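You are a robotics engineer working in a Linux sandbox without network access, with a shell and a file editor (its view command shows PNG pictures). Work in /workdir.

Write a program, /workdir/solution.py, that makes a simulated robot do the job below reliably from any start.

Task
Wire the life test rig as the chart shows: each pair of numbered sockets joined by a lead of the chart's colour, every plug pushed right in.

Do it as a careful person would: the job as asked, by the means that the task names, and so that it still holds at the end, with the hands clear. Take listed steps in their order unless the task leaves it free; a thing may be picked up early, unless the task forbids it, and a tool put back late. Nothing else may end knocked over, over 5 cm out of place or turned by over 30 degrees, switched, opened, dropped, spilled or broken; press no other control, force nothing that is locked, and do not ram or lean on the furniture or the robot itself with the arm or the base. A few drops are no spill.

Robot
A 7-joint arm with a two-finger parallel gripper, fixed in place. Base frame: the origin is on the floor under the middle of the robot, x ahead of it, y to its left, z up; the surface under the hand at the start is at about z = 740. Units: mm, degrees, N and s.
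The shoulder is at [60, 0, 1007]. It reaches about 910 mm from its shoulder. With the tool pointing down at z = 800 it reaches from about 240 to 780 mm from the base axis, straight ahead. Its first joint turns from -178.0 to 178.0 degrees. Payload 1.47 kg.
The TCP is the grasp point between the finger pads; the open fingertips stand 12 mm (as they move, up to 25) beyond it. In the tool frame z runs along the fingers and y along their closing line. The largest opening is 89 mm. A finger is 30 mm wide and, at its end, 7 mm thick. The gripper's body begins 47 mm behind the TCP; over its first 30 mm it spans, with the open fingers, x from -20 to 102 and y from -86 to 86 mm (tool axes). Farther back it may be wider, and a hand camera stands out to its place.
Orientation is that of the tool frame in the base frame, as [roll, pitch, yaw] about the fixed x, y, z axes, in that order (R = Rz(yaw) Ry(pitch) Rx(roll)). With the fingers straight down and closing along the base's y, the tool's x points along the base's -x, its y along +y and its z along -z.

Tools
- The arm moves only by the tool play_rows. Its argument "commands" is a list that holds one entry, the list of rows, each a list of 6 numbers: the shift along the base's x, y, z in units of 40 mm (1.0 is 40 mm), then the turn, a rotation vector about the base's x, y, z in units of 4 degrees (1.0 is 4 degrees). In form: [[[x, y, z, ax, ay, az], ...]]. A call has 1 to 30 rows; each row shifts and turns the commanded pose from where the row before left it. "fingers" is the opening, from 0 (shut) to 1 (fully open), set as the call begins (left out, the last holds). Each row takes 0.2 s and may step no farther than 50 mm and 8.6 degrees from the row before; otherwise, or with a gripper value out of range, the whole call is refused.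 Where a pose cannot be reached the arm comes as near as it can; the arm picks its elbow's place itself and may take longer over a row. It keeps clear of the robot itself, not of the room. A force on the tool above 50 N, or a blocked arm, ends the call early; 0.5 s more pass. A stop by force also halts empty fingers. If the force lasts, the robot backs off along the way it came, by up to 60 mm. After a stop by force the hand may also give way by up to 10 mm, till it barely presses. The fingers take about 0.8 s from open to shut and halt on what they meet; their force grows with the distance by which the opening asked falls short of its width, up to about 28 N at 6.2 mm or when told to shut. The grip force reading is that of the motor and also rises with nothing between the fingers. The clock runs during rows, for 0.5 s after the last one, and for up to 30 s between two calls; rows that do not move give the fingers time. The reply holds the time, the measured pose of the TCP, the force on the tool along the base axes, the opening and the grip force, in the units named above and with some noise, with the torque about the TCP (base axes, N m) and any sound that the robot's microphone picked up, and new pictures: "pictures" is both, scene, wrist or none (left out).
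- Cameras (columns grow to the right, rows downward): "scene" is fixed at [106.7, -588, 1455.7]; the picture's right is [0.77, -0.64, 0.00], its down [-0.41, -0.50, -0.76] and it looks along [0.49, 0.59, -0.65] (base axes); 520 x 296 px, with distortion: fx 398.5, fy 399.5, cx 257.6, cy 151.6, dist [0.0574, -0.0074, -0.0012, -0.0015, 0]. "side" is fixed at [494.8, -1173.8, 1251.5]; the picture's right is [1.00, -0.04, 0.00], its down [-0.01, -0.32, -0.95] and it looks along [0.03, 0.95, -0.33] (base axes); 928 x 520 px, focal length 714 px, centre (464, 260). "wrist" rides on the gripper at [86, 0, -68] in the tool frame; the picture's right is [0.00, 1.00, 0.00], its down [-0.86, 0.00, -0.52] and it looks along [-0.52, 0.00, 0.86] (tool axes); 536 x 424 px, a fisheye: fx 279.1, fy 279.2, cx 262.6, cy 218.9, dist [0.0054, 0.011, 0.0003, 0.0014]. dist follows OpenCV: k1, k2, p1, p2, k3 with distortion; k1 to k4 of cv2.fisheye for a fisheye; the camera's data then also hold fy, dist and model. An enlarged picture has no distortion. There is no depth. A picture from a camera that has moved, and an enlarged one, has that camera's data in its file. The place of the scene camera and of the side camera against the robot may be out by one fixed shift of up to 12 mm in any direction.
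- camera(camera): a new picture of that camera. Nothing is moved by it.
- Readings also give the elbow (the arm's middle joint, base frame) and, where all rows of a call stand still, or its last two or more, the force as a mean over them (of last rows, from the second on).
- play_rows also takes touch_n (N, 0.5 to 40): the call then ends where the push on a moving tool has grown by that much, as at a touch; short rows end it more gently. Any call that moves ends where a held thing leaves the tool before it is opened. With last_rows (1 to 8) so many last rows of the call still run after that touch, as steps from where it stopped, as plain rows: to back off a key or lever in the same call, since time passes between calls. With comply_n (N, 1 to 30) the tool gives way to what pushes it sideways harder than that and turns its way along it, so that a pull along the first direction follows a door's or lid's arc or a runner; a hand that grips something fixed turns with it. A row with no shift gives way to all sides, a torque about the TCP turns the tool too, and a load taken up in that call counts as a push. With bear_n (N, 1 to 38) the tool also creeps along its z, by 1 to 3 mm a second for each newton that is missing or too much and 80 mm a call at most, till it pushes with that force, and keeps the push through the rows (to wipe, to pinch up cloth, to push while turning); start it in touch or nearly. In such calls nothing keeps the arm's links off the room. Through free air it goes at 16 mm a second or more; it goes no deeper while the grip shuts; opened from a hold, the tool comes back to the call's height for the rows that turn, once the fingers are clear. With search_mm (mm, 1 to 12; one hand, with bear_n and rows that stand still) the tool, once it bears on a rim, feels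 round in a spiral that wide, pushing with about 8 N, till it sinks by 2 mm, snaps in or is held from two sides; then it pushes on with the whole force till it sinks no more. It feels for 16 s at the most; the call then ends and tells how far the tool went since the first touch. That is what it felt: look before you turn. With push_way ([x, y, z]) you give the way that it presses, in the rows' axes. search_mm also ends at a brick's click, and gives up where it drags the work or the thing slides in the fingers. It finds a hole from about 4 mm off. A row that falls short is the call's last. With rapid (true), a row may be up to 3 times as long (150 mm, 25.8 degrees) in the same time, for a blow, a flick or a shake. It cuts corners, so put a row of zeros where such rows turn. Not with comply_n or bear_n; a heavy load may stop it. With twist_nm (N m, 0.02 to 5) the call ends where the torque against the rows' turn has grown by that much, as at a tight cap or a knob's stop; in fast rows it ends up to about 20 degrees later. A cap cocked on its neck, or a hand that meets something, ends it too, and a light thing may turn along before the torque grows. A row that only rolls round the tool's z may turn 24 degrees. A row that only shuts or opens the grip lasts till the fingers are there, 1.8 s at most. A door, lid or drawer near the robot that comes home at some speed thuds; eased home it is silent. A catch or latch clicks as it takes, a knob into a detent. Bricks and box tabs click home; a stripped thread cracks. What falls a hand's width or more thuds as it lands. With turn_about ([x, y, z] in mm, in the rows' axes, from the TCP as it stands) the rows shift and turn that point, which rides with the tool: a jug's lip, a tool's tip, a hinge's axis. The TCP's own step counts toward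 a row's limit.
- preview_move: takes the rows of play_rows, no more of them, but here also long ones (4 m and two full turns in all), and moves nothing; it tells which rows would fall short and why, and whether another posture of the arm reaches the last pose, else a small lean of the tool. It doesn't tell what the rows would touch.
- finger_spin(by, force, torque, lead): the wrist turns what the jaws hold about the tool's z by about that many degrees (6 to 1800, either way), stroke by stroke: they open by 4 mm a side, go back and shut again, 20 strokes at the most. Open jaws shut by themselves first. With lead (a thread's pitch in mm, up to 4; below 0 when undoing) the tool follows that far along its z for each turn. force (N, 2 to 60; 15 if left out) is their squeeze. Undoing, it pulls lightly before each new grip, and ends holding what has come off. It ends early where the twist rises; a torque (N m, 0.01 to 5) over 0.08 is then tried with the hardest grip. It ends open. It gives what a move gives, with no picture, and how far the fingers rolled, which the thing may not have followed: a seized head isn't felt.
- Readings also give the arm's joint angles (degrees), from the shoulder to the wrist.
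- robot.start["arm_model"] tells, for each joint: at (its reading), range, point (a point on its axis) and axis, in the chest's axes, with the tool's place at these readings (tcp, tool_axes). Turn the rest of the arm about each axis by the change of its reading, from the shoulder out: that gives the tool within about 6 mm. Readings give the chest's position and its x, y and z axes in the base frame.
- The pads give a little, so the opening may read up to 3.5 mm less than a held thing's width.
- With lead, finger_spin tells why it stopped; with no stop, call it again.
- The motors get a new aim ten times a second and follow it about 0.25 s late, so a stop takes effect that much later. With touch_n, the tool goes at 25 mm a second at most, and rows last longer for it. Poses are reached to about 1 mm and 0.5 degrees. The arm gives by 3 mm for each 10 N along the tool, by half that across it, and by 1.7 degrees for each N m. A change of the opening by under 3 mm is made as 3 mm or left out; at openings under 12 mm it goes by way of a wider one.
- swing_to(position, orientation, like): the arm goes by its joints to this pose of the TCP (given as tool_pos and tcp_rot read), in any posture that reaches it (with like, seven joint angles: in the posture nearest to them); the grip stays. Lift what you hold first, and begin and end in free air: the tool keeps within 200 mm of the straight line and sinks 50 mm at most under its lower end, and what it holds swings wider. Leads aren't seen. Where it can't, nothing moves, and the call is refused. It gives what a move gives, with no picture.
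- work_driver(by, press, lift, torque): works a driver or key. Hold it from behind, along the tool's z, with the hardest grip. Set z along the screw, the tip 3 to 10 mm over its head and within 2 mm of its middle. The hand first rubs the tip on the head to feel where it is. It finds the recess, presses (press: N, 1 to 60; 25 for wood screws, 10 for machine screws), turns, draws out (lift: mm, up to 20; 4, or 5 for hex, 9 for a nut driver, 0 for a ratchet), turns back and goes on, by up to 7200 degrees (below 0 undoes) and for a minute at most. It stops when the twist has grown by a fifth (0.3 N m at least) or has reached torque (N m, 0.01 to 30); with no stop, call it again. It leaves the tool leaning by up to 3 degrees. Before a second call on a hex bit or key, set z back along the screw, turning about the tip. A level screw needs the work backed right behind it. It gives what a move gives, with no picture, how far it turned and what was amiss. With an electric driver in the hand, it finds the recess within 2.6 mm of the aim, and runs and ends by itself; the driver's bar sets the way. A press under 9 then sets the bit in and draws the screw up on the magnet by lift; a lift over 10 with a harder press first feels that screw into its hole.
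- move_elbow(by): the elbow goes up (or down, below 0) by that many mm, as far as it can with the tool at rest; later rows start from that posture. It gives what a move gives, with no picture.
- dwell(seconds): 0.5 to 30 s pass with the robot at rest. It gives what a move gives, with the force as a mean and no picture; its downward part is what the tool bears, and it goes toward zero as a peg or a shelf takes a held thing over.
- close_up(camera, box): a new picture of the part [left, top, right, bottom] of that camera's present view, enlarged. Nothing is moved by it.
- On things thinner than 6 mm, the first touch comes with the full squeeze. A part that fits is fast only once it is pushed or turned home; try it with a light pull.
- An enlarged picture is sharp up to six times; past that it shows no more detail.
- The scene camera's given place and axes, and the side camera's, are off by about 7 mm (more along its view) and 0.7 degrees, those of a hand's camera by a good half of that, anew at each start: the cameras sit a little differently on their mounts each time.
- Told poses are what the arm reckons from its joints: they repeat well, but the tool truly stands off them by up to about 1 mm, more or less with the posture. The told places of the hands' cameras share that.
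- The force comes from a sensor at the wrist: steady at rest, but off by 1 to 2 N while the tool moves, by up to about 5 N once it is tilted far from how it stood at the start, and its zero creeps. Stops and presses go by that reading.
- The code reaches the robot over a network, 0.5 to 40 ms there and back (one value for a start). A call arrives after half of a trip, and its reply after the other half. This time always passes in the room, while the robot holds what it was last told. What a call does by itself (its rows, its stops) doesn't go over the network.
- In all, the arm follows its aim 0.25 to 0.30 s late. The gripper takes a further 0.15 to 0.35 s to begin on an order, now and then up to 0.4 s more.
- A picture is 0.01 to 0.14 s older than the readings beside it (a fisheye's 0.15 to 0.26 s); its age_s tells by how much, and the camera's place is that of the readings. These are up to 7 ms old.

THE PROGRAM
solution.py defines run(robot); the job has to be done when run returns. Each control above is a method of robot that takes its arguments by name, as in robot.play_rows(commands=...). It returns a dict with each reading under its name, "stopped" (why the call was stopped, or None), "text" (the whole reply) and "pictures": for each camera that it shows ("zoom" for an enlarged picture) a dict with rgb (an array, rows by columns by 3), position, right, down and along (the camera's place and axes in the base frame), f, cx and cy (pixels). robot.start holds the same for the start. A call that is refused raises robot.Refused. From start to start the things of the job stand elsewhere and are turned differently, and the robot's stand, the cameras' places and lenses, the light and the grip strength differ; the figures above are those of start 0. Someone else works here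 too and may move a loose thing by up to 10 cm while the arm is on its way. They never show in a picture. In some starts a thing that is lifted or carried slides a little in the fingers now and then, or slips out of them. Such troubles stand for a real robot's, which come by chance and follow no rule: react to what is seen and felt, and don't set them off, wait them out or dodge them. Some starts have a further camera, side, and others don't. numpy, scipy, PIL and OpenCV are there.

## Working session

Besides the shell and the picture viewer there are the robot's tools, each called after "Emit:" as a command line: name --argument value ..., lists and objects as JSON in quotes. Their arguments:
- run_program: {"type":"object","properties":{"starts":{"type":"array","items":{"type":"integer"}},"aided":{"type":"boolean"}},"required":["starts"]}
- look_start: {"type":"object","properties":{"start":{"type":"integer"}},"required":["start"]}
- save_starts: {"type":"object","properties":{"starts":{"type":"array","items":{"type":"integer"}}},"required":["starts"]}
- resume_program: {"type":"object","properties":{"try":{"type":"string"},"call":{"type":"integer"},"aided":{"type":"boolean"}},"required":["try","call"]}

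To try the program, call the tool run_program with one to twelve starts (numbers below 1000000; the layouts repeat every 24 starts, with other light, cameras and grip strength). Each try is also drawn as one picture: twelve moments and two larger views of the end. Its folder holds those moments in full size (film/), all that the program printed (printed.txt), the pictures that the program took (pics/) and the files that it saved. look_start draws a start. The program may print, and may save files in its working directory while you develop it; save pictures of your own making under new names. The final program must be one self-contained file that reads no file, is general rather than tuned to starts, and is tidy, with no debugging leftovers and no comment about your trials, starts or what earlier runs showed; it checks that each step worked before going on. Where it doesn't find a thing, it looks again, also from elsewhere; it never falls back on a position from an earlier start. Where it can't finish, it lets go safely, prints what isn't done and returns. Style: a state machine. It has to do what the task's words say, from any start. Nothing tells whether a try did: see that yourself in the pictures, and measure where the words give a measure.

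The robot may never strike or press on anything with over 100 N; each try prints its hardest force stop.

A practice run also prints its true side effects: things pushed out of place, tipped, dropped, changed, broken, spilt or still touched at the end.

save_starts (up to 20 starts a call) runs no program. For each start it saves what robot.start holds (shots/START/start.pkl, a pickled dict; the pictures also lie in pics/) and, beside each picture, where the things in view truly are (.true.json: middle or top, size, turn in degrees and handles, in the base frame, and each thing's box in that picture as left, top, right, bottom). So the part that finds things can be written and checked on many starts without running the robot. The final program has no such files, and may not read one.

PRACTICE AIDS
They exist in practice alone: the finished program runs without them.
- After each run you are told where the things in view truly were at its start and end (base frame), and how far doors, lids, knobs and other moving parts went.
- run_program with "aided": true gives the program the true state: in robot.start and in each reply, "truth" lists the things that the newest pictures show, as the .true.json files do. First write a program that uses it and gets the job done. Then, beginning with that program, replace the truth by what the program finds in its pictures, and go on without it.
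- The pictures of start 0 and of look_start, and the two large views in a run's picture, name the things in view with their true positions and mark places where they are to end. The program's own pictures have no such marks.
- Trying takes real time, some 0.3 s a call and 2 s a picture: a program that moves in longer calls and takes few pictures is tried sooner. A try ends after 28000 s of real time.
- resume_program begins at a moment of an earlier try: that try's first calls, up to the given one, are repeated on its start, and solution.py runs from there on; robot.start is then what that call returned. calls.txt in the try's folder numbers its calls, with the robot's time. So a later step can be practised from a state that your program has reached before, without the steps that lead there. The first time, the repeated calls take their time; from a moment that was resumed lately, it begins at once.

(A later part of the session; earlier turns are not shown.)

```bash
cd /workdir/dev; wc -l src/*.py; cat build.sh; cat src/70_job.py
```

```text
   30 src/10_head.py
   93 src/20_geometry.py
  131 src/30_rig.py
   38 src/35_colour.py
   88 src/40_chart.py
  214 src/45_plugs.py
   55 src/50_grasp.py
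  168 src/60_arm.py
  413 src/70_job.py
 1230 total
#!/bin/bash
cd /workdir/dev; cat src/[0-9]*.py > lib.py; cat lib.py "$@" > ../solution.py; python3 -m py_compile ../solution.py && wc -l ../solution.py
# ---------------------------------------------------------------- the job

TRAVEL_HEIGHT = 170.0    # the empty hand clears the rig
LOW_HEIGHT = 62.0        # a held plug clears those that are in
HANG_HEIGHT = 430.0      # a lead hanging from the hand clears the rig
LAY_LINE = -85.0         # where a lead's free end is laid down before the panel
BEHIND_RIG = (RIG_DEPTH + 5, 450, -600, 600)
BEFORE_RIG = (-280, -8, -520, 560)
ON_RIG = (-8, RIG_DEPTH + 5, -520, 520)
SETBACKS_ALLOWED = 10    # for each link, and for getting ready


class Job:
    """The state machine: each state is a method that returns the next one.

    A lead is taken by one plug, lifted over the rig and laid out along the panel on the way
    to its first socket; then its other plug is picked off the table. A lead that offers no
    plug to take is first laid out by any hold near one; a lead whose second plug lands badly
    is pulled out and laid again."""

    def __init__(self, robot):
        self.arm = Arm(robot)
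        self.links = []        # (colour, lower socket, higher socket), from right to left
        self.link = None       # the one in hand
        self.hold = None       # where its lead is taken
        self.taken = set()     # sockets that have their plug
        self.home = set()      # those whose plug is right in
        self.misses = []       # places where a grasp has failed
        self.setbacks = Counter()

    def run(self):
        state = self.find_rig
        while state:
            try:
                state = state()
            except (Setback, self.arm.robot.Refused) as setback:
                print(f"{state.__name__}: {setback}")
                self.setbacks[self.link] += 1
                state = self.recover if self.setbacks[self.link] < 2 * SETBACKS_ALLOWED else None
        self.report()

    # ------------------------------------------------------------ helpers

    def hop(self, p, **options):
        """Take the empty hand over everything to pose p."""
        arm = self.arm
        arm.move(*(arm.within_reach(pose(*q[:2], max(q[2], TRAVEL_HEIGHT), *q[3:])) for q in (arm.pose, p)))
        arm.raise_elbow()
        arm.move(p, rest=2, **options)

    def look_from(self, p, opening=FULL_OPENING):
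        self.hop(self.arm.within_reach(p), opening=opening)
        return Sight(self.arm.view(), self.table)

    def look_before_rig(self, y):
        return self.look_from(camera_at(-20 - self.sidestep, min(y + self.sidestep, RIG_LENGTH / 2), 300, 0))

    def look_behind_rig(self, y):
        return self.look_from(camera_at(190 - self.sidestep, y + self.sidestep, 300, 0, 16))

    @property
    def sidestep(self):
        """After a setback, things are looked at from a little elsewhere."""
        return (0, 25, -15, 40)[self.setbacks[self.link] % 4]

    @property
    def holding(self):
        arm = self.arm
        if self.hold is None or arm.reply["grip_force"] < 10:
            return False
        return (PLUG_WIDTH - 1.8 if self.hold.is_plug else 1.2) < arm.width < PLUG_WIDTH + 1.8

    def anchor(self, link):
        """The place of the link's plug that is in, if just one is."""
        numbers = self.taken.intersection(link[1:])
        return socket_place(numbers.pop()) - [PLUG_LENGTH / 2, 0, 0] if len(numbers) == 1 else None

    def plan_grasp(self, hold):
        """The cost and pose of the most upright grasp that fits, or None."""
        misses = sum(np.linalg.norm(place - hold.place) < 10 for place in self.misses)
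        if misses > 1 or hold.clutter > 300:
            return None
        for roll in sorted(range(-24, 25, 2) if hold.is_plug else range(-4, 5, 2), key=abs):
            p = grasp_pose(hold, roll)
            room = clearance(p, self.chart_foot, self.taken)
            if room > 4 and self.arm.spare_reach(p) > 8:
                return hold.doubt + abs(roll) / 4 + hold.clutter / 30 + max(0, 15 - room) / 10 + 4 * misses, p
        return None

    def best_of(self, holds):
        """The hold that is easiest to take, or None."""
        plans = [(plan[0], i) for i, hold in enumerate(holds) if (plan := self.plan_grasp(hold))]
        return holds[min(plans)[1]] if plans else None

    def in_socket(self, sight, place):
        """Whether what seems to lie at place is a plug in a socket."""
        seen = sight.view.at_height(place, SOCKET_HEIGHT)
        return -PLUG_LENGTH - 10 < seen[0] < 10 and any(abs(seen[1] - socket_place(n)[1]) < 12 for n in self.taken)

    def loose_plugs(self, colour):
        """The plugs of this colour that lie on the table in the latest sights."""
        return distinct([plug for sight, area in self.sights for plug in find_plugs(sight, colour, area)
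                         if not self.in_socket(sight, plug.place)])

    # ------------------------------------------------------------ getting ready

    def find_rig(self):
        arm, pictures = self.arm, self.arm.robot.start["pictures"]
        arm.frame = guess_rig([arm.picture("scene"), arm.picture()] if self.setbacks[None]
                              else [pictures["scene"], pictures["wrist"]])
        shoulder = arm.frame.from_base(arm.shoulder)
        self.side = 1 if shoulder[1] < 0 else -1
        aside = 0.3 * (-84 - shoulder[0]) + self.sidestep
        arm.swing(camera_at(-170 - self.sidestep, shoulder[1] + self.side * aside, 320, 180))
        arm.play([], rest=2, opening=FULL_OPENING)
        match = match_socket_row(arm.view())
        if match is None:
            raise Setback("the row of sockets isn't seen")
        arm.frame = arm.frame.moved(*match)
        self.table = table_colour(arm.view())
        return self.calibrate

    def calibrate(self):
        arm, pictures = self.arm, []
        for y, heading in ((230, 160), (300, 90), (-120, 90), (120, -90), (-300, -90), (-230, -160)):
            arm.move(camera_at(-125, self.side * y + self.sidestep, 190, self.side * heading), rest=2)
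            pictures.append(arm.picture())
        fit = fit_rig_and_mount(pictures, arm.frame)
        if fit is None:
            raise Setback("the views of the sockets don't agree")
        arm.frame, arm.mount = fit
        return self.touch_table

    def touch_table(self):
        arm = self.arm
        spot = pose(LAY_LINE, -self.side * 120 + self.sidestep, FINGER_REACH, -self.side * 90)
        arm.move(spot + pose(0, 0, 14), rest=1, opening=PLUG_WIDTH)
        if arm.move(spot - pose(0, 0, 14), speed=6, touch_n=3) or arm.true_pose[2] > FINGER_REACH + 10:
            raise Setback("the table isn't felt")
        arm.frame = arm.frame.moved([0, 0, arm.true_pose[2] - FINGER_REACH - 0.2], 0)
        arm.move(spot + pose(0, 0, 150), opening=FULL_OPENING)
        return self.read_chart

    def read_chart(self):
        arm, readings = self.arm, []
        for x, y, z in ((20, 0, 300), (50, 30, 280), (0, -50, 330), (70, -30, 300), (20, 60, 260)):
            arm.move(camera_at(x, y + self.sidestep, z, -self.side * 160, -30), rest=2)
            view = arm.view()
            foot = find_chart_foot(view, self.table)
            links = None if foot is None else read_chart(view, foot, self.table)
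            if links and set(links) in readings:
                arm.swing(camera_at(-20, -self.side * 170, 300, 0))
                self.chart_foot, self.links = foot, sorted(links, key=lambda link: -link[2])
                return self.survey
            readings.append(set(links or ()))
        raise Setback("the chart can't be read")

    # ------------------------------------------------------------ choosing what to take

    def survey(self):
        """Look over the sockets and check the plugs that are in."""
        self.sides = (1, -1) if self.arm.pose[1] > 0 else (-1, 1)
        sights = [self.look_before_rig(170 * side) for side in self.sides]
        self.sights = [(sight, BEFORE_RIG) for sight in sights]
        for link in self.links:
            for number in self.taken.intersection(link[1:]):
                sight = min(sights, key=lambda sight: slant(sight.view, socket_place(number)))
                gap = plug_gap(sight, link[0], number)
                if (gap is None or gap > 2.5 or number not in self.home) and self.setbacks[link] < SETBACKS_ALLOWED:
                    self.link, self.socket = link, number
                    return self.inspect_plug
        return self.choose_link

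    def choose_link(self):
        """Finish a lead that is begun; else take a stray, or the next one that lies uncovered."""
        todo = [link for link in self.links
                if not self.taken.issuperset(link[1:]) and self.setbacks[link] < SETBACKS_ALLOWED]
        if not todo:
            return self.park
        for self.link in todo:
            if self.anchor(self.link) is not None:
                return self.find_second_plug
        self.link = todo[0]
        self.sights += [(self.look_behind_rig(-200 * side), BEHIND_RIG) for side in self.sides]
        choices = []
        for colour, link in {link[0]: link for link in reversed(todo)}.items():
            plugs, turn = self.loose_plugs(colour), self.links.index(link) - self.links.index(todo[0])
            for plug in plugs:
                if self.may_lift(plug) and (plan := self.plan_grasp(plug)):
                    cost = plan[0] + 2 * curls_right(plug, plugs)
                    choices.append(((plug.place[0] > 0, turn > 1, not plug.on_top, turn, cost), link, plug))
        rank, link, self.hold = min(choices, key=lambda choice: choice[0], default=((True, True), None, None))
        if rank[0] and (rank[1] or rank[2] and link != todo[0]):
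            return self.find_other_hold
        self.link, self.socket = link, link[2]
        return self.look_closely

    def may_lift(self, hold):
        """Whether hold can't be on a lead that has a plug in."""
        return not any(link[0] == hold.colour and self.anchor(link) is not None and hold.place[0] < RIG_DEPTH
                       for link in self.links)

    def find_other_hold(self):
        """No plug seems free: look from nearer, for a plug, its nose or the cable behind it."""
        colour, self.socket, visited = self.link[0], self.link[2], []
        lumps = [place for sight, area in self.sights + [(sight, ON_RIG) for sight, _ in self.sights]
                 for place in find_lumps(sight, colour, area)
                 if not self.in_socket(sight, place) and not on_chart(place, self.chart_foot)]
        for lump in lumps:
            if any(inside(lump, area) for area in visited):
                continue
            visited.append(area_about(lump, 60))
            sight = self.look_from(camera_at(lump[0], lump[1] + self.sidestep, 220, 0))
            plugs = [plug for plug in find_plugs(sight, colour, visited[-1]) if not self.in_socket(sight, plug.place)]
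            others = [nose_hold(sight, plug) for plug in plugs]
            others += [hold for place in find_lumps(sight, colour, visited[-1]) if not self.in_socket(sight, place)
                       for hold in follow_cable(sight, colour, place, 50) if not self.among_wired(hold)]
            for holds, state in ((plugs, self.look_closely), (others, self.grasp)):
                self.hold = self.best_of([hold for hold in holds if self.may_lift(hold)])
                if self.hold:
                    return state
        raise Setback(f"no {colour} lead is seen that can be taken")

    def among_wired(self, hold):
        """Whether hold lies where a wired lead of its colour may run."""
        return any(colour == hold.colour and a in self.taken
                   and inside(hold.place, (-200, 0, socket_place(b)[1] - 40, socket_place(a)[1] + 40))
                   for colour, a, b in self.links)

    def find_second_plug(self):
        colour, anchor = self.link[0], self.anchor(self.link)
        for aside in (150, 30):
            self.sights = [(self.look_before_rig(anchor[1] + aside), BEFORE_RIG)]
            plugs = [plug for plug in self.loose_plugs(colour) if np.linalg.norm(plug.place - anchor) < LEAD_LENGTH]
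            if len(plugs) > 1:
                plugs = [plug for plug in plugs if self.sights[0][0].joins(colour, anchor, plug.place)]
            self.hold = self.best_of(plugs) if len(plugs) == 1 else None
            if self.hold:
                (self.socket,) = set(self.link[1:]) - self.taken
                return self.look_closely
        return self.unplug

    def look_closely(self):
        """Find the plug again from just above it; it may have been moved."""
        for _ in range(3):
            before = self.hold
            sight = self.look_from(self.plan_grasp(before)[1] + pose(0, 0, 60), APPROACH_OPENING)
            self.hold = self.best_of(find_plugs(sight, before.colour, area_about(before.place, 15)))
            if self.hold is None:
                break
            if abs(wrap(self.hold.heading - before.heading)) < 25:
                return self.grasp
        self.misses.append(before.place)
        raise Setback(f"the {before.colour} plug can't be taken where it was seen")

    # ------------------------------------------------------------ handling a lead

    def close_on_hold(self, p):
        arm = self.arm
        arm.move(p + pose(0, 0, 22), rest=1)
        arm.move(p, speed=25, rest=1, touch_n=5)
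        if arm.true_pose[2] > p[2] + 5:
            raise Setback("something is under the fingers")
        arm.play([], rest=4, opening=0)
        if not self.holding:
            raise Setback(f"the fingers didn't close on just the {self.hold.colour} lead")
        self.grip = np.array([PLUG_AHEAD, 0, (self.hold.place - arm.true_pose[:3]) @ tool_axes(p)[:, 2]])

    def grasp(self):
        p = self.rest_pose = self.plan_grasp(self.hold)[1]
        self.misses.append(self.hold.place)
        if not self.hold.is_plug:
            self.hop(p + pose(0, 0, 60), opening=APPROACH_OPENING)
        self.close_on_hold(p)
        return self.carry_lead if self.anchor(self.link) is None else self.bring_plug

    def unplug(self):
        """Take the lead by the plug that is in, to lay its other end down anew."""
        arm = self.arm
        self.setbacks[self.link] += 1
        self.hold = Hold(self.link[0], self.anchor(self.link), 0.0, True, 0.0)
        (self.socket,) = self.taken.intersection(self.link[1:])
        p = socket_pose(self.socket, BODY_GRIP)
        self.hop(p + pose(0, 0, 60), opening=APPROACH_OPENING)
        self.close_on_hold(p)
        self.home.discard(self.socket)
        arm.move(p - pose(60, 0, 0), speed=20)
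        if not self.holding or arm.true_pose[0] > p[0] - 50:
            arm.move(arm.true_pose)
            raise Setback("the plug didn't come out")
        self.taken.discard(self.socket)
        self.rest_pose = pose(LAY_LINE, p[1], FINGER_REACH)
        return self.carry_lead

    def carry_lead(self):
        """Lift the lead clear, and let its free end down on the table to the left of the socket."""
        arm, here = self.arm, self.arm.pose
        x, y = LAY_LINE - self.sidestep / 2, min(socket_place(self.socket)[1] + 275, RIG_LENGTH / 2 + 20)
        lift = [arm.within_reach(pose(*here[:2], z, here[3])) for z in (TRAVEL_HEIGHT, HANG_HEIGHT)]
        if not arm.move(here + pose(0, 0, 30), *lift, speed=130, touch_n=10):
            raise Setback("the lead has caught on something or left the fingers")
        arm.move(arm.within_reach(pose(x, y, HANG_HEIGHT, -90)), speed=130)
        self.rest_pose = pose(x, y - 165, FINGER_REACH, -90)
        arm.raise_elbow()
        arm.play([], rest=3)
        descent = (((0, 335), (65, 275), (165, 190), (255, 110), (295, 80)) if self.hold.is_plug
                   else ((0, 355), (15, 290), (50, 160), (135, 70)))
        arm.move(*(arm.within_reach(pose(x, y - along, z, -90)) for along, z in descent), speed=130)
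        self.misses.clear()
        return self.bring_plug if self.hold.is_plug else self.put_down

    def bring_plug(self):
        """Come to the socket from well before it, so that the cable's slack bows away from the panel."""
        arm, y = self.arm, socket_place(self.socket)[1]
        arm.move(pose(*arm.pose[:2], max(arm.pose[2], LOW_HEIGHT), *arm.pose[3:]),
                 pose(-125, y, LOW_HEIGHT), pose(-55, y, LOW_HEIGHT), speed=120, rest=2)
        hand = arm.true_pose
        view = arm.close_view(hand[:3] + tool_axes(hand) @ [PLUG_AHEAD + 6, 0, 20], 75)
        self.grip = fit_held_plug(Sight(view, self.table), self.link[0], hand, self.grip)
        if self.grip is None or not self.holding:
            raise Setback("the plug has slid in the fingers")
        return self.insert

    def put_down(self):
        """Lay what is held on the table, to be taken anew."""
        arm, here, spot = self.arm, self.arm.pose, self.rest_pose + pose(0, 0, 4)
        self.hold = None
        self.setbacks[self.link] += 1
        arm.move(*(arm.within_reach(pose(*q[:2], max(here[2], LOW_HEIGHT), *q[3:])) for q in (here, spot)),
                 spot + pose(0, 0, 25), speed=120)
        arm.move(spot, speed=25, touch_n=4)
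        arm.play([], rest=3, opening=APPROACH_OPENING)
        return self.survey

    def insert(self):
        """Feel the pin into the socket with a light push, then press the plug in."""
        arm = self.arm
        seated = socket_pose(self.socket, self.grip)
        tip = self.grip + [PLUG_LENGTH / 2 + PIN_LENGTH, 0, 0]
        for search in (4, 8):
            arm.move(seated - pose(PIN_LENGTH + 12, 0, 0), speed=80)
            arm.move(seated - pose(PIN_LENGTH + 3, 0, 0), speed=25, rest=1)
            arm.play([], rest=4, bear_n=8, search_mm=search, push_way=arm.frame.axes[:, 0].tolist())
            hand = arm.true_pose
            depth, _, height = hand[:3] + tool_axes(hand) @ tip
            if arm.heard_snap or depth > PIN_LENGTH / 3:
                self.taken.add(self.socket)
                if not arm.press(seated + pose(0, 0, height - SOCKET_HEIGHT), 28):
                    return self.push_home
                self.home.add(self.socket)
                return self.withdraw
        arm.move(seated - pose(PIN_LENGTH + 20, 0, 0), speed=60)
        raise Setback(f"the pin doesn't find socket {self.socket}")

    def push_home(self):
        """Press on the plug's shoulders, with the fingers loosely round its cable."""
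        arm, seated = self.arm, socket_pose(self.socket, SHOULDER_GRIP)
        arm.move(seated - pose(14, 0, 0), speed=50)
        arm.play([], rest=3, opening=8)
        arm.move(seated - pose(9, 0, 0), speed=25, rest=1)
        if arm.press(seated, 40) or abs(arm.true_pose[0] - seated[0]) < 1.5:
            self.home.add(self.socket)
        return self.withdraw

    def withdraw(self):
        self.arm.move(self.arm.pose + pose(-2, 0, 40), speed=100)
        self.hold = None
        return self.find_second_plug if self.socket in self.home and self.anchor(self.link) is not None else self.survey

    def inspect_plug(self):
        """Look closely at a plug that may not be right in."""
        place = socket_place(self.socket)
        gap = plug_gap(self.look_from(camera_at(-25, place[1] + self.sidestep / 2, 190, 0)), self.link[0], self.socket)
        self.setbacks[self.link] += 1
        self.home.discard(self.socket)
        if gap is None:
            self.taken.discard(self.socket)
        elif gap <= 2:
            self.home.add(self.socket)
        else:
            self.hop(socket_pose(self.socket, SHOULDER_GRIP) + pose(-14, 0, 30), opening=APPROACH_OPENING)
            return self.push_home
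        return self.survey

    # ------------------------------------------------------------ setbacks and the end

    def recover(self):
        """Free the hand and begin again from what is seen."""
        arm = self.arm
        if self.holding and self.socket not in self.taken:
            return self.put_down
        arm.play([], rest=3, opening=max(arm.width, APPROACH_OPENING))
        arm.move(arm.within_reach(pose(*arm.pose[:2], max(arm.pose[2], 200), arm.pose[3])), speed=100)
        if self.links:
            return self.survey
        return self.find_rig if self.setbacks[None] < SETBACKS_ALLOWED else None

    def park(self):
        self.hop(pose(-100, 0, 300), opening=FULL_OPENING)
        return None

    def report(self):
        undone = [f"{colour} {a}-{b}" for colour, a, b in self.links if not self.home.issuperset((a, b))]
        if not self.links:
            print("Not done: nothing is wired, as the rig or its chart couldn't be made out.")
        elif undone:
            print("Not done:", ", ".join(undone))
        else:
            print("All leads are wired as the chart shows.")


def run(robot):
    Job(robot).run()
```

```bash
cd /workdir/dev; cat src/10_head.py src/20_geometry.py src/35_colour.py src/45_plugs.py
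```

```text
"""Wire the life test rig as its chart shows.

Units are mm, degrees and N. Once the rig is found, everything is reckoned in the rig's
frame: the origin is on the table under the middle of the socket panel, X points into the
panel, Y to the left and Z up. A pose is [X, Y, Z, heading, roll, pitch]; the heading is the
way the camera side of the hand faces, which is also the way a held plug points.
"""

import itertools
from collections import Counter
from dataclasses import dataclass

import cv2
import numpy as np
from scipy.optimize import least_squares
from scipy.spatial.transform import Rotation

TABLE_Z = 740.0
RIG_LENGTH, RIG_DEPTH, RIG_HEIGHT, RIG_PARTS_HEIGHT = 700.0, 70.0, 52.0, 76.0
SOCKETS, SOCKET_PITCH, SOCKET_HEIGHT = 16, 42.0, 22.0
CHART_SLOPE = 60.0
PLUG_WIDTH, PLUG_LENGTH, PIN_LENGTH, CABLE_WIDTH = 13.0, 30.0, 16.0, 3.6
LEAD_LENGTH = 320.0
LEAD_COLOURS = {"red": (3.16, 1, 1.07), "yellow": (1.1, 1, 0.25),  # red, green and blue,
                "green": (0.37, 1, 0.7), "blue": (0.54, 1, 2.23)}  # against the table's
COLOURS = tuple(LEAD_COLOURS)
CAMERA_IN_TOOL = np.array([86.0, 0.0, -68.0])
FULL_OPENING = 89.0


# ---------------------------------------------------------------- geometry

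def wrap(angle):
    return (angle + 180.0) % 360.0 - 180.0


def turn_z(angle):
    return Rotation.from_euler("z", angle, degrees=True).as_matrix()


def pose(x, y, z, heading=0.0, roll=0.0, pitch=0.0):
    return np.array([x, y, z, heading, roll, pitch], float)


def tool_axes(p):
    """The tool's x, y and z axes at pose p, as columns."""
    turn = Rotation.from_euler("ZYX", [p[3], -p[5], p[4]], degrees=True)
    return turn.as_matrix() * [1, -1, -1]


def camera_at(x, y, z, heading, pitch=0.0):
    """The pose that puts the wrist camera at (x, y, z)."""
    p = pose(x, y, z, heading, 0.0, pitch)
    p[:3] -= tool_axes(p) @ CAMERA_IN_TOOL
    return p


def plane(origin, down, across, rows, columns):
    """A grid of points: origin + row * down + column * across."""
    return (np.asarray(origin, float) + np.multiply.outer(rows, down)[:, None]
            + np.multiply.outer(columns, across)[None])


def socket_place(number):
    number = np.asarray(number, float)
    y = ((SOCKETS + 1) / 2 - number) * SOCKET_PITCH
    return np.stack([np.zeros_like(y), y, np.full_like(y, SOCKET_HEIGHT)], -1)


class Frame:
    """An upright frame, given by its origin and yaw in the robot's base frame."""

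    def __init__(self, origin=(0.0, 0.0, 0.0), yaw=0.0):
        self.origin, self.yaw, self.axes = np.array(origin, float), float(yaw), turn_z(yaw)

    def to_base(self, point):
        return np.asarray(point) @ self.axes.T + self.origin

    def from_base(self, point):
        return (np.asarray(point) - self.origin) @ self.axes

    def moved(self, shift, yaw):
        return Frame(self.to_base(shift), self.yaw + yaw)


class View:
    """A picture with its camera. mount is the camera's shift and turn on its bracket."""

    def __init__(self, picture, frame, mount=np.zeros(6)):
        self.picture, self.rgb = picture, picture["rgb"]
        axes = np.array([picture["right"], picture["down"], picture["along"]], float)
        self.place = frame.from_base(np.array(picture["position"]) + mount[:3] @ axes)
        self.axes = Rotation.from_rotvec(mount[3:], degrees=True).as_matrix() @ axes @ frame.axes
        self.focal = np.array([picture["f"], picture.get("fy", picture["f"])])
        self.centre = np.array([picture["cx"], picture["cy"]])
        self.dist = picture.get("dist")
        self.fisheye = picture.get("model") == "fisheye"

    def project(self, points):
        q = (np.asarray(points, float) - self.place) @ self.axes.T
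        xy, depth = q[..., :2], q[..., 2:]
        if self.fisheye:
            radius = np.maximum(np.linalg.norm(xy, axis=-1, keepdims=True), 1e-9)
            angle = np.arctan2(radius, depth)
            xy = xy / radius * angle * np.polyval([*self.dist[::-1], 1.0], angle ** 2)
        else:
            xy = xy / np.maximum(depth, 1e-3)
            if self.dist is not None:
                r2 = np.minimum((xy ** 2).sum(-1, keepdims=True), 2.0)
                xy = xy * (1 + self.dist[0] * r2 + self.dist[1] * r2 ** 2)
        return xy * self.focal + self.centre

    def sample(self, image, points):
        """What image (the picture, or a map made from it) shows at a grid of points."""
        uv = self.project(points).astype(np.float32)
        return cv2.remap(image, uv[..., 0], uv[..., 1], cv2.INTER_LINEAR)

    def at_height(self, points, z):
        """Where the lines of sight through points meet the level z."""
        way = np.asarray(points, float) - self.place
        return self.place + way * ((z - self.place[2]) / way[..., 2:])


# ---------------------------------------------------------------- colours

def table_colour(view):
    """The colour of the bare table in front of the rig."""
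    points = plane([0, 0, 0], [1, 0, 0], [0, 1, 0], np.arange(-140, -20, 4), np.arange(-250, 250, 4))
    pixels = view.sample(view.rgb, points).reshape(-1, 3)
    return np.median(pixels[pixels.any(1)], 0) + 4.0


def colour_shares(rgb, table):
    """For each lead colour, a map of how much of each pixel has it (0 to 1)."""
    def hue(colour):
        return colour / colour.sum(-1, keepdims=True) - 1 / 3

    seen = hue((cv2.GaussianBlur(rgb.astype(np.float32), (0, 0), 0.5) + 4) / table)
    pure = hue(np.array([LEAD_COLOURS[name] for name in COLOURS]))
    size = np.linalg.norm(pure, axis=1)
    along = seen @ (pure.T / size)
    shares = np.clip(along / size, 0, 1) * (along == along.max(-1, keepdims=True))
    return {name: shares[..., i].astype(np.float32) for i, name in enumerate(COLOURS)}


class Sight:
    """A view of the table, with a map for each lead colour."""

    def __init__(self, view, table):
        self.view, self.shares = view, colour_shares(view.rgb, table)

    def sample(self, colour, points):
        return self.view.sample(self.shares[colour], points)

    def joins(self, colour, a, b):
        """Whether this colour runs unbroken from point a to point b."""
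        pieces = cv2.connectedComponents((self.shares[colour] > 0.2).astype(np.uint8))[1]
        u, v = np.clip(self.view.project([a, b]).round().astype(int), 0, np.array(pieces.shape[::-1]) - 1).T
        return pieces[v[0], u[0]] == pieces[v[1], u[1]] != 0


# ---------------------------------------------------------------- seeing leads

def bevelled_box(half, bevel):
    signs = np.array(list(itertools.product((-1, 1), repeat=3)))
    return np.concatenate([signs * (np.array(half) - bevel * (1 - keep)) for keep in np.eye(3)])


def rod(start, end, start_radius, end_radius):
    around = np.linspace(0, 2 * np.pi, 8, endpoint=False)
    return np.concatenate([np.c_[np.full(8, x), radius * np.cos(around), radius * np.sin(around)]
                           for x, radius in ((start, start_radius), (end, end_radius))])


def disc(diameter):
    return cv2.getStructuringElement(cv2.MORPH_ELLIPSE, (diameter, diameter))


# The parts of a plug, about the middle of its body, with x toward the pin. The foot of the
# pin mirrors the body's colour, so it is left out.
BODY = bevelled_box([PLUG_LENGTH / 2, PLUG_WIDTH / 2, PLUG_WIDTH / 2], 2.4)
PIN = rod(PLUG_LENGTH / 2 + 1, PLUG_LENGTH / 2 + PIN_LENGTH, 2.0, 2.0)
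COLOURED_PARTS = (BODY, rod(-PLUG_LENGTH / 2, -PLUG_LENGTH / 2 - 7, 3.5, 2.3),
                  rod(-PLUG_LENGTH / 2 - 7, -PLUG_LENGTH / 2 - 16, 1.9, 1.9))
OUTLINE_BIAS = 1.5  # a held plug looks this much farther ahead than it is
PADS = [bevelled_box([15.5, 10, 20], 0.0) + [0, side * 14.8, 5] for side in (-1, 1)]


@dataclass
class Hold:
    """A place where a lead can be taken: a plug's body or, just to move it, a nose or a cable."""
    colour: str
    place: np.ndarray
    heading: float        # toward the pin, or along the cable toward its nearer plug
    is_plug: bool
    doubt: float
    clutter: float = 0.0  # mm2 of other things where the fingers come down
    on_top: bool = False  # no other lead lies across this one


def silhouette(view, parts, place, axes, pixels, softness):
    """How much of each pixel is covered by convex parts that have this place and these axes."""
    distances = []
    for part in parts:
        corners = view.project(part @ axes.T + place)
        hull = corners[cv2.convexHull(corners.astype(np.float32), returnPoints=False)[:, 0]]
        edges = np.roll(hull, -1, 0) - hull
        normals = edges[:, ::-1] * [1, -1] / (np.linalg.norm(edges, axis=1, keepdims=True) + 1e-9)
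        distances.append((pixels @ normals.T - (hull * normals).sum(1)).max(1))
    return 0.5 - 0.5 * np.tanh(np.min(distances, 0) / softness)


def slant(view, place):
    """How far from straight down the camera looks at place."""
    way = place - view.place
    return np.degrees(np.arctan2(np.hypot(*way[:2]), -way[2]))


def inside(place, area):
    """Whether place lies in area (low X, high X, low Y, high Y)."""
    return area[0] <= place[0] <= area[1] and area[2] <= place[1] <= area[3]


def area_about(place, reach):
    return place[0] - reach, place[0] + reach, place[1] - reach, place[1] + reach


def clutter(sight, hold):
    """The area of other leads where the fingers come down beside hold; plugs count tenfold."""
    axes, along, across = turn_z(hold.heading), np.arange(-33, 22), np.arange(-31, 32)
    points = plane([*hold.place[:2], CABLE_WIDTH], axes[:, 0], axes[:, 1], along, across)
    other = sum(sight.sample(colour, points) for colour in COLOURS) > 0.4
    if hold.is_plug:
        pixels = sight.view.project(points).reshape(-1, 2)
        other &= silhouette(sight.view, COLOURED_PARTS, hold.place, axes, pixels, 3.0).reshape(other.shape) < 0.15
    weighted = other + 9 * cv2.morphologyEx(other.astype(np.uint8), cv2.MORPH_OPEN, disc(10))
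    return int(weighted[10:-10, abs(abs(across) - 14) <= 5].sum())


def find_lumps(sight, colour, area):
    """The places in area where this colour is too wide for a cable."""
    xs, ys = np.arange(area[0] - 30, area[1] + 30), np.arange(area[2] - 30, area[3] + 30)
    points = plane([0, 0, PLUG_WIDTH / 2], [1, 0, 0], [0, 1, 0], xs, ys)
    solid = cv2.morphologyEx(np.minimum(sight.sample(colour, points), 0.6), cv2.MORPH_OPEN, disc(9))
    bulk = cv2.GaussianBlur(solid * (solid > 0.35), (0, 0), 7)
    around = cv2.blur(solid, (91, 91))
    peaks = (bulk == cv2.dilate(bulk, disc(9))) & (bulk > 0.2) & (bulk > 3 * around)
    return [place for place in points[peaks] if inside(place, area)]


def fit_lying_plug(sight, colour, place):
    """The plug that best explains the lump of colour about place, or None if none does."""
    view, offsets = sight.view, np.arange(-32, 33, 1.25)
    points = plane(place, [1, 0, 0], [0, 1, 0], offsets, offsets)
    pixels, seen = view.project(points).reshape(-1, 2), sight.sample(colour, points).ravel()
    seen = np.clip(seen / max(np.percentile(seen, 96), 0.1), 0, 1)
    softness = 1.2 + 0.3 * view.focal[0] / np.linalg.norm(place - view.place)

    def cover(x, softness=softness):
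        return silhouette(view, COLOURED_PARTS, np.r_[x[:2], place[2]], turn_z(x[2]), pixels, softness)

    def fit(heading):
        return least_squares(lambda x: cover(x) - seen, [*place[:2], heading], x_scale=[1, 1, 4],
                             loss="soft_l1", f_scale=0.3, xtol=1e-4, max_nfev=12)

    first = min(range(0, 360, 20), key=lambda a: ((cover([*place[:2], a]) - seen) ** 2).sum())
    best = min(fit(first), fit(first + 180), key=lambda result: result.cost)
    nearby = cover(best.x, 3 * softness)
    misfit = (best.fun ** 2 * (nearby > 0.05)).sum() / max(nearby.sum(), 1.0)
    if misfit > 0.14 or nearby.sum() < 50:
        return None
    plug = Hold(colour, np.r_[best.x[:2], place[2]], wrap(best.x[2]), True, 10 * misfit + slant(view, place) / 30)
    plug.clutter = clutter(sight, plug)
    return plug


def find_plugs(sight, colour, area):
    """The plugs of one colour that lie on the table within area."""
    fits = [fit_lying_plug(sight, colour, place) for place in find_lumps(sight, colour, area)]
    plugs = distinct([plug for plug in fits if plug])
    for plug, other in itertools.permutations(plugs, 2):
        plug.on_top |= sight.joins(colour, plug.place, other.place)
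    return plugs


def distinct(plugs):
    """The plugs, each once, by its best sighting."""
    kept = []
    for plug in sorted(plugs, key=lambda plug: plug.doubt):
        same = [other for other in kept if np.linalg.norm((plug.place - other.place)[:2]) < 12]
        if same:
            same[0].on_top |= plug.on_top
        else:
            kept.append(plug)
    return kept


def curls_right(plug, plugs):
    """Whether the lead's other plug lies to the right of this one, looking along its pin.

    A cable keeps its bend, and one that curls left makes a clean loop to a socket on the left."""
    ways = [other.place - plug.place for other in plugs if other is not plug]
    return bool(ways) and min(ways, key=np.linalg.norm) @ turn_z(plug.heading)[:, 1] < 0


def nose_hold(sight, plug):
    """A hold on the front of a plug, for when something lies beside the rest of it."""
    hold = Hold(plug.colour, plug.place + turn_z(plug.heading) @ [24, 0, 0], plug.heading, False, plug.doubt)
    hold.clutter = clutter(sight, hold)
    return hold


def follow_cable(sight, colour, start, length):
    """Holds on the cable that leads away from start. The best are this length along it."""
    offsets = np.arange(-length - 90, length + 91)
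    points = plane([*start[:2], CABLE_WIDTH / 2], [1, 0, 0], [0, 1, 0], offsets, offsets)
    mask = (sight.sample(colour, points) > 0.25).astype(np.uint8)
    passable = cv2.dilate(mask, disc(7))
    reached = passable * (np.hypot(*np.meshgrid(offsets, offsets)) < 12)
    along = np.full(mask.shape, np.inf)
    for distance in range(12, length + 90, 2):
        along[(reached > 0) & np.isinf(along)] = distance
        reached = cv2.dilate(reached, disc(5)) & passable
    thick = cv2.dilate(cv2.morphologyEx(mask, cv2.MORPH_OPEN, disc(9)), disc(15))
    cable = (mask > 0) & (thick == 0) & np.isfinite(along)
    places, along, holds = points[cable], along[cable], []
    for place in places[::12]:
        near = np.linalg.norm(places - place, axis=1) < 13
        middle = places[near].mean(0)
        spread, ways = np.linalg.eigh(np.cov((places[near] - middle)[:, :2].T, ddof=0))
        if spread[1] > 30 and spread[0] < 5:
            way = ways[:, 1] * -np.sign((places[near] - middle)[:, :2] @ ways[:, 1] @ along[near])
            doubt = 2 + abs(along[near].mean() - length) / 15 + slant(sight.view, middle) / 30
            holds.append(Hold(colour, middle, np.degrees(np.arctan2(way[1], way[0])), False, doubt))
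            holds[-1].clutter = clutter(sight, holds[-1])
    return holds


def plug_gap(sight, colour, number):
    """The gap between the panel and the plug of this colour in a socket, or None if it has none."""
    xs = np.arange(10, -60, -0.5)
    points = plane(socket_place(number) + [0, 0, 3], [1, 0, 0], [0, 1, 0], xs, np.r_[-4.5, -3.5, 3.5, 4.5])
    seen = np.minimum(sight.sample(colour, points) / 0.6, 1).mean(1)
    gaps = np.arange(-3, PIN_LENGTH, 0.5)
    body = [seen[(xs < -gap) & (xs > -gap - PLUG_LENGTH)].mean() for gap in gaps]
    edge = [seen[(xs < -gap) & (xs > -gap - 4)].mean() - seen[(xs > -gap) & (xs < 4 - gap)].mean() for gap in gaps]
    best = np.argmax(np.add(body, edge))
    return gaps[best] if body[best] > 0.55 else None


def fit_held_plug(sight, colour, hand, grip):
    """Where the held plug is in the tool's frame, or None unless it sits about at grip."""
    view, share, axes = sight.view, sight.shares[colour], tool_axes(hand)
    plateau = cv2.dilate(cv2.GaussianBlur(share, (0, 0), 2), np.ones((15, 15), np.uint8))
    rows, columns = np.mgrid[0:share.shape[0]:2, share.shape[1] // 4:share.shape[1] * 3 // 4:3]
    pixels = np.c_[columns.ravel(), rows.ravel()]
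    seen = np.minimum(share / np.maximum(plateau, 0.4), 1)[rows, columns].ravel()

    def cover(shift, softness):
        place = hand[:3] + axes @ (grip + [*shift, 0])
        return (silhouette(view, [BODY], place, axes, pixels, softness)
                * (1 - silhouette(view, [PIN], place, axes, pixels, softness)))

    shift, weight = np.zeros(2), 1.0
    for softness in (12.0, 4.0, 2.5):
        shift = least_squares(lambda x: (cover(x, softness) - seen) * weight, shift, loss="soft_l1",
                              f_scale=0.3, xtol=1e-4, max_nfev=15).x
        tail = rod(-40, 2 - PLUG_LENGTH / 2, 3.8, 3.8) + grip + [shift[0], 0, -2]
        weight = 1 - silhouette(view, [*PADS, tail], hand[:3] + axes[:, 1] * shift[1], axes, pixels, 1.0)
    nearby = cover(shift, 16.0)
    misfit = (((cover(shift, 2.5) - seen) * weight) ** 2 * (nearby > 0.05)).sum() / max(nearby.sum(), 1.0)
    ahead = shift[0] - OUTLINE_BIAS
    return grip + [ahead, 0, 0] if misfit < 0.12 and abs(ahead) < 4.5 else None
```

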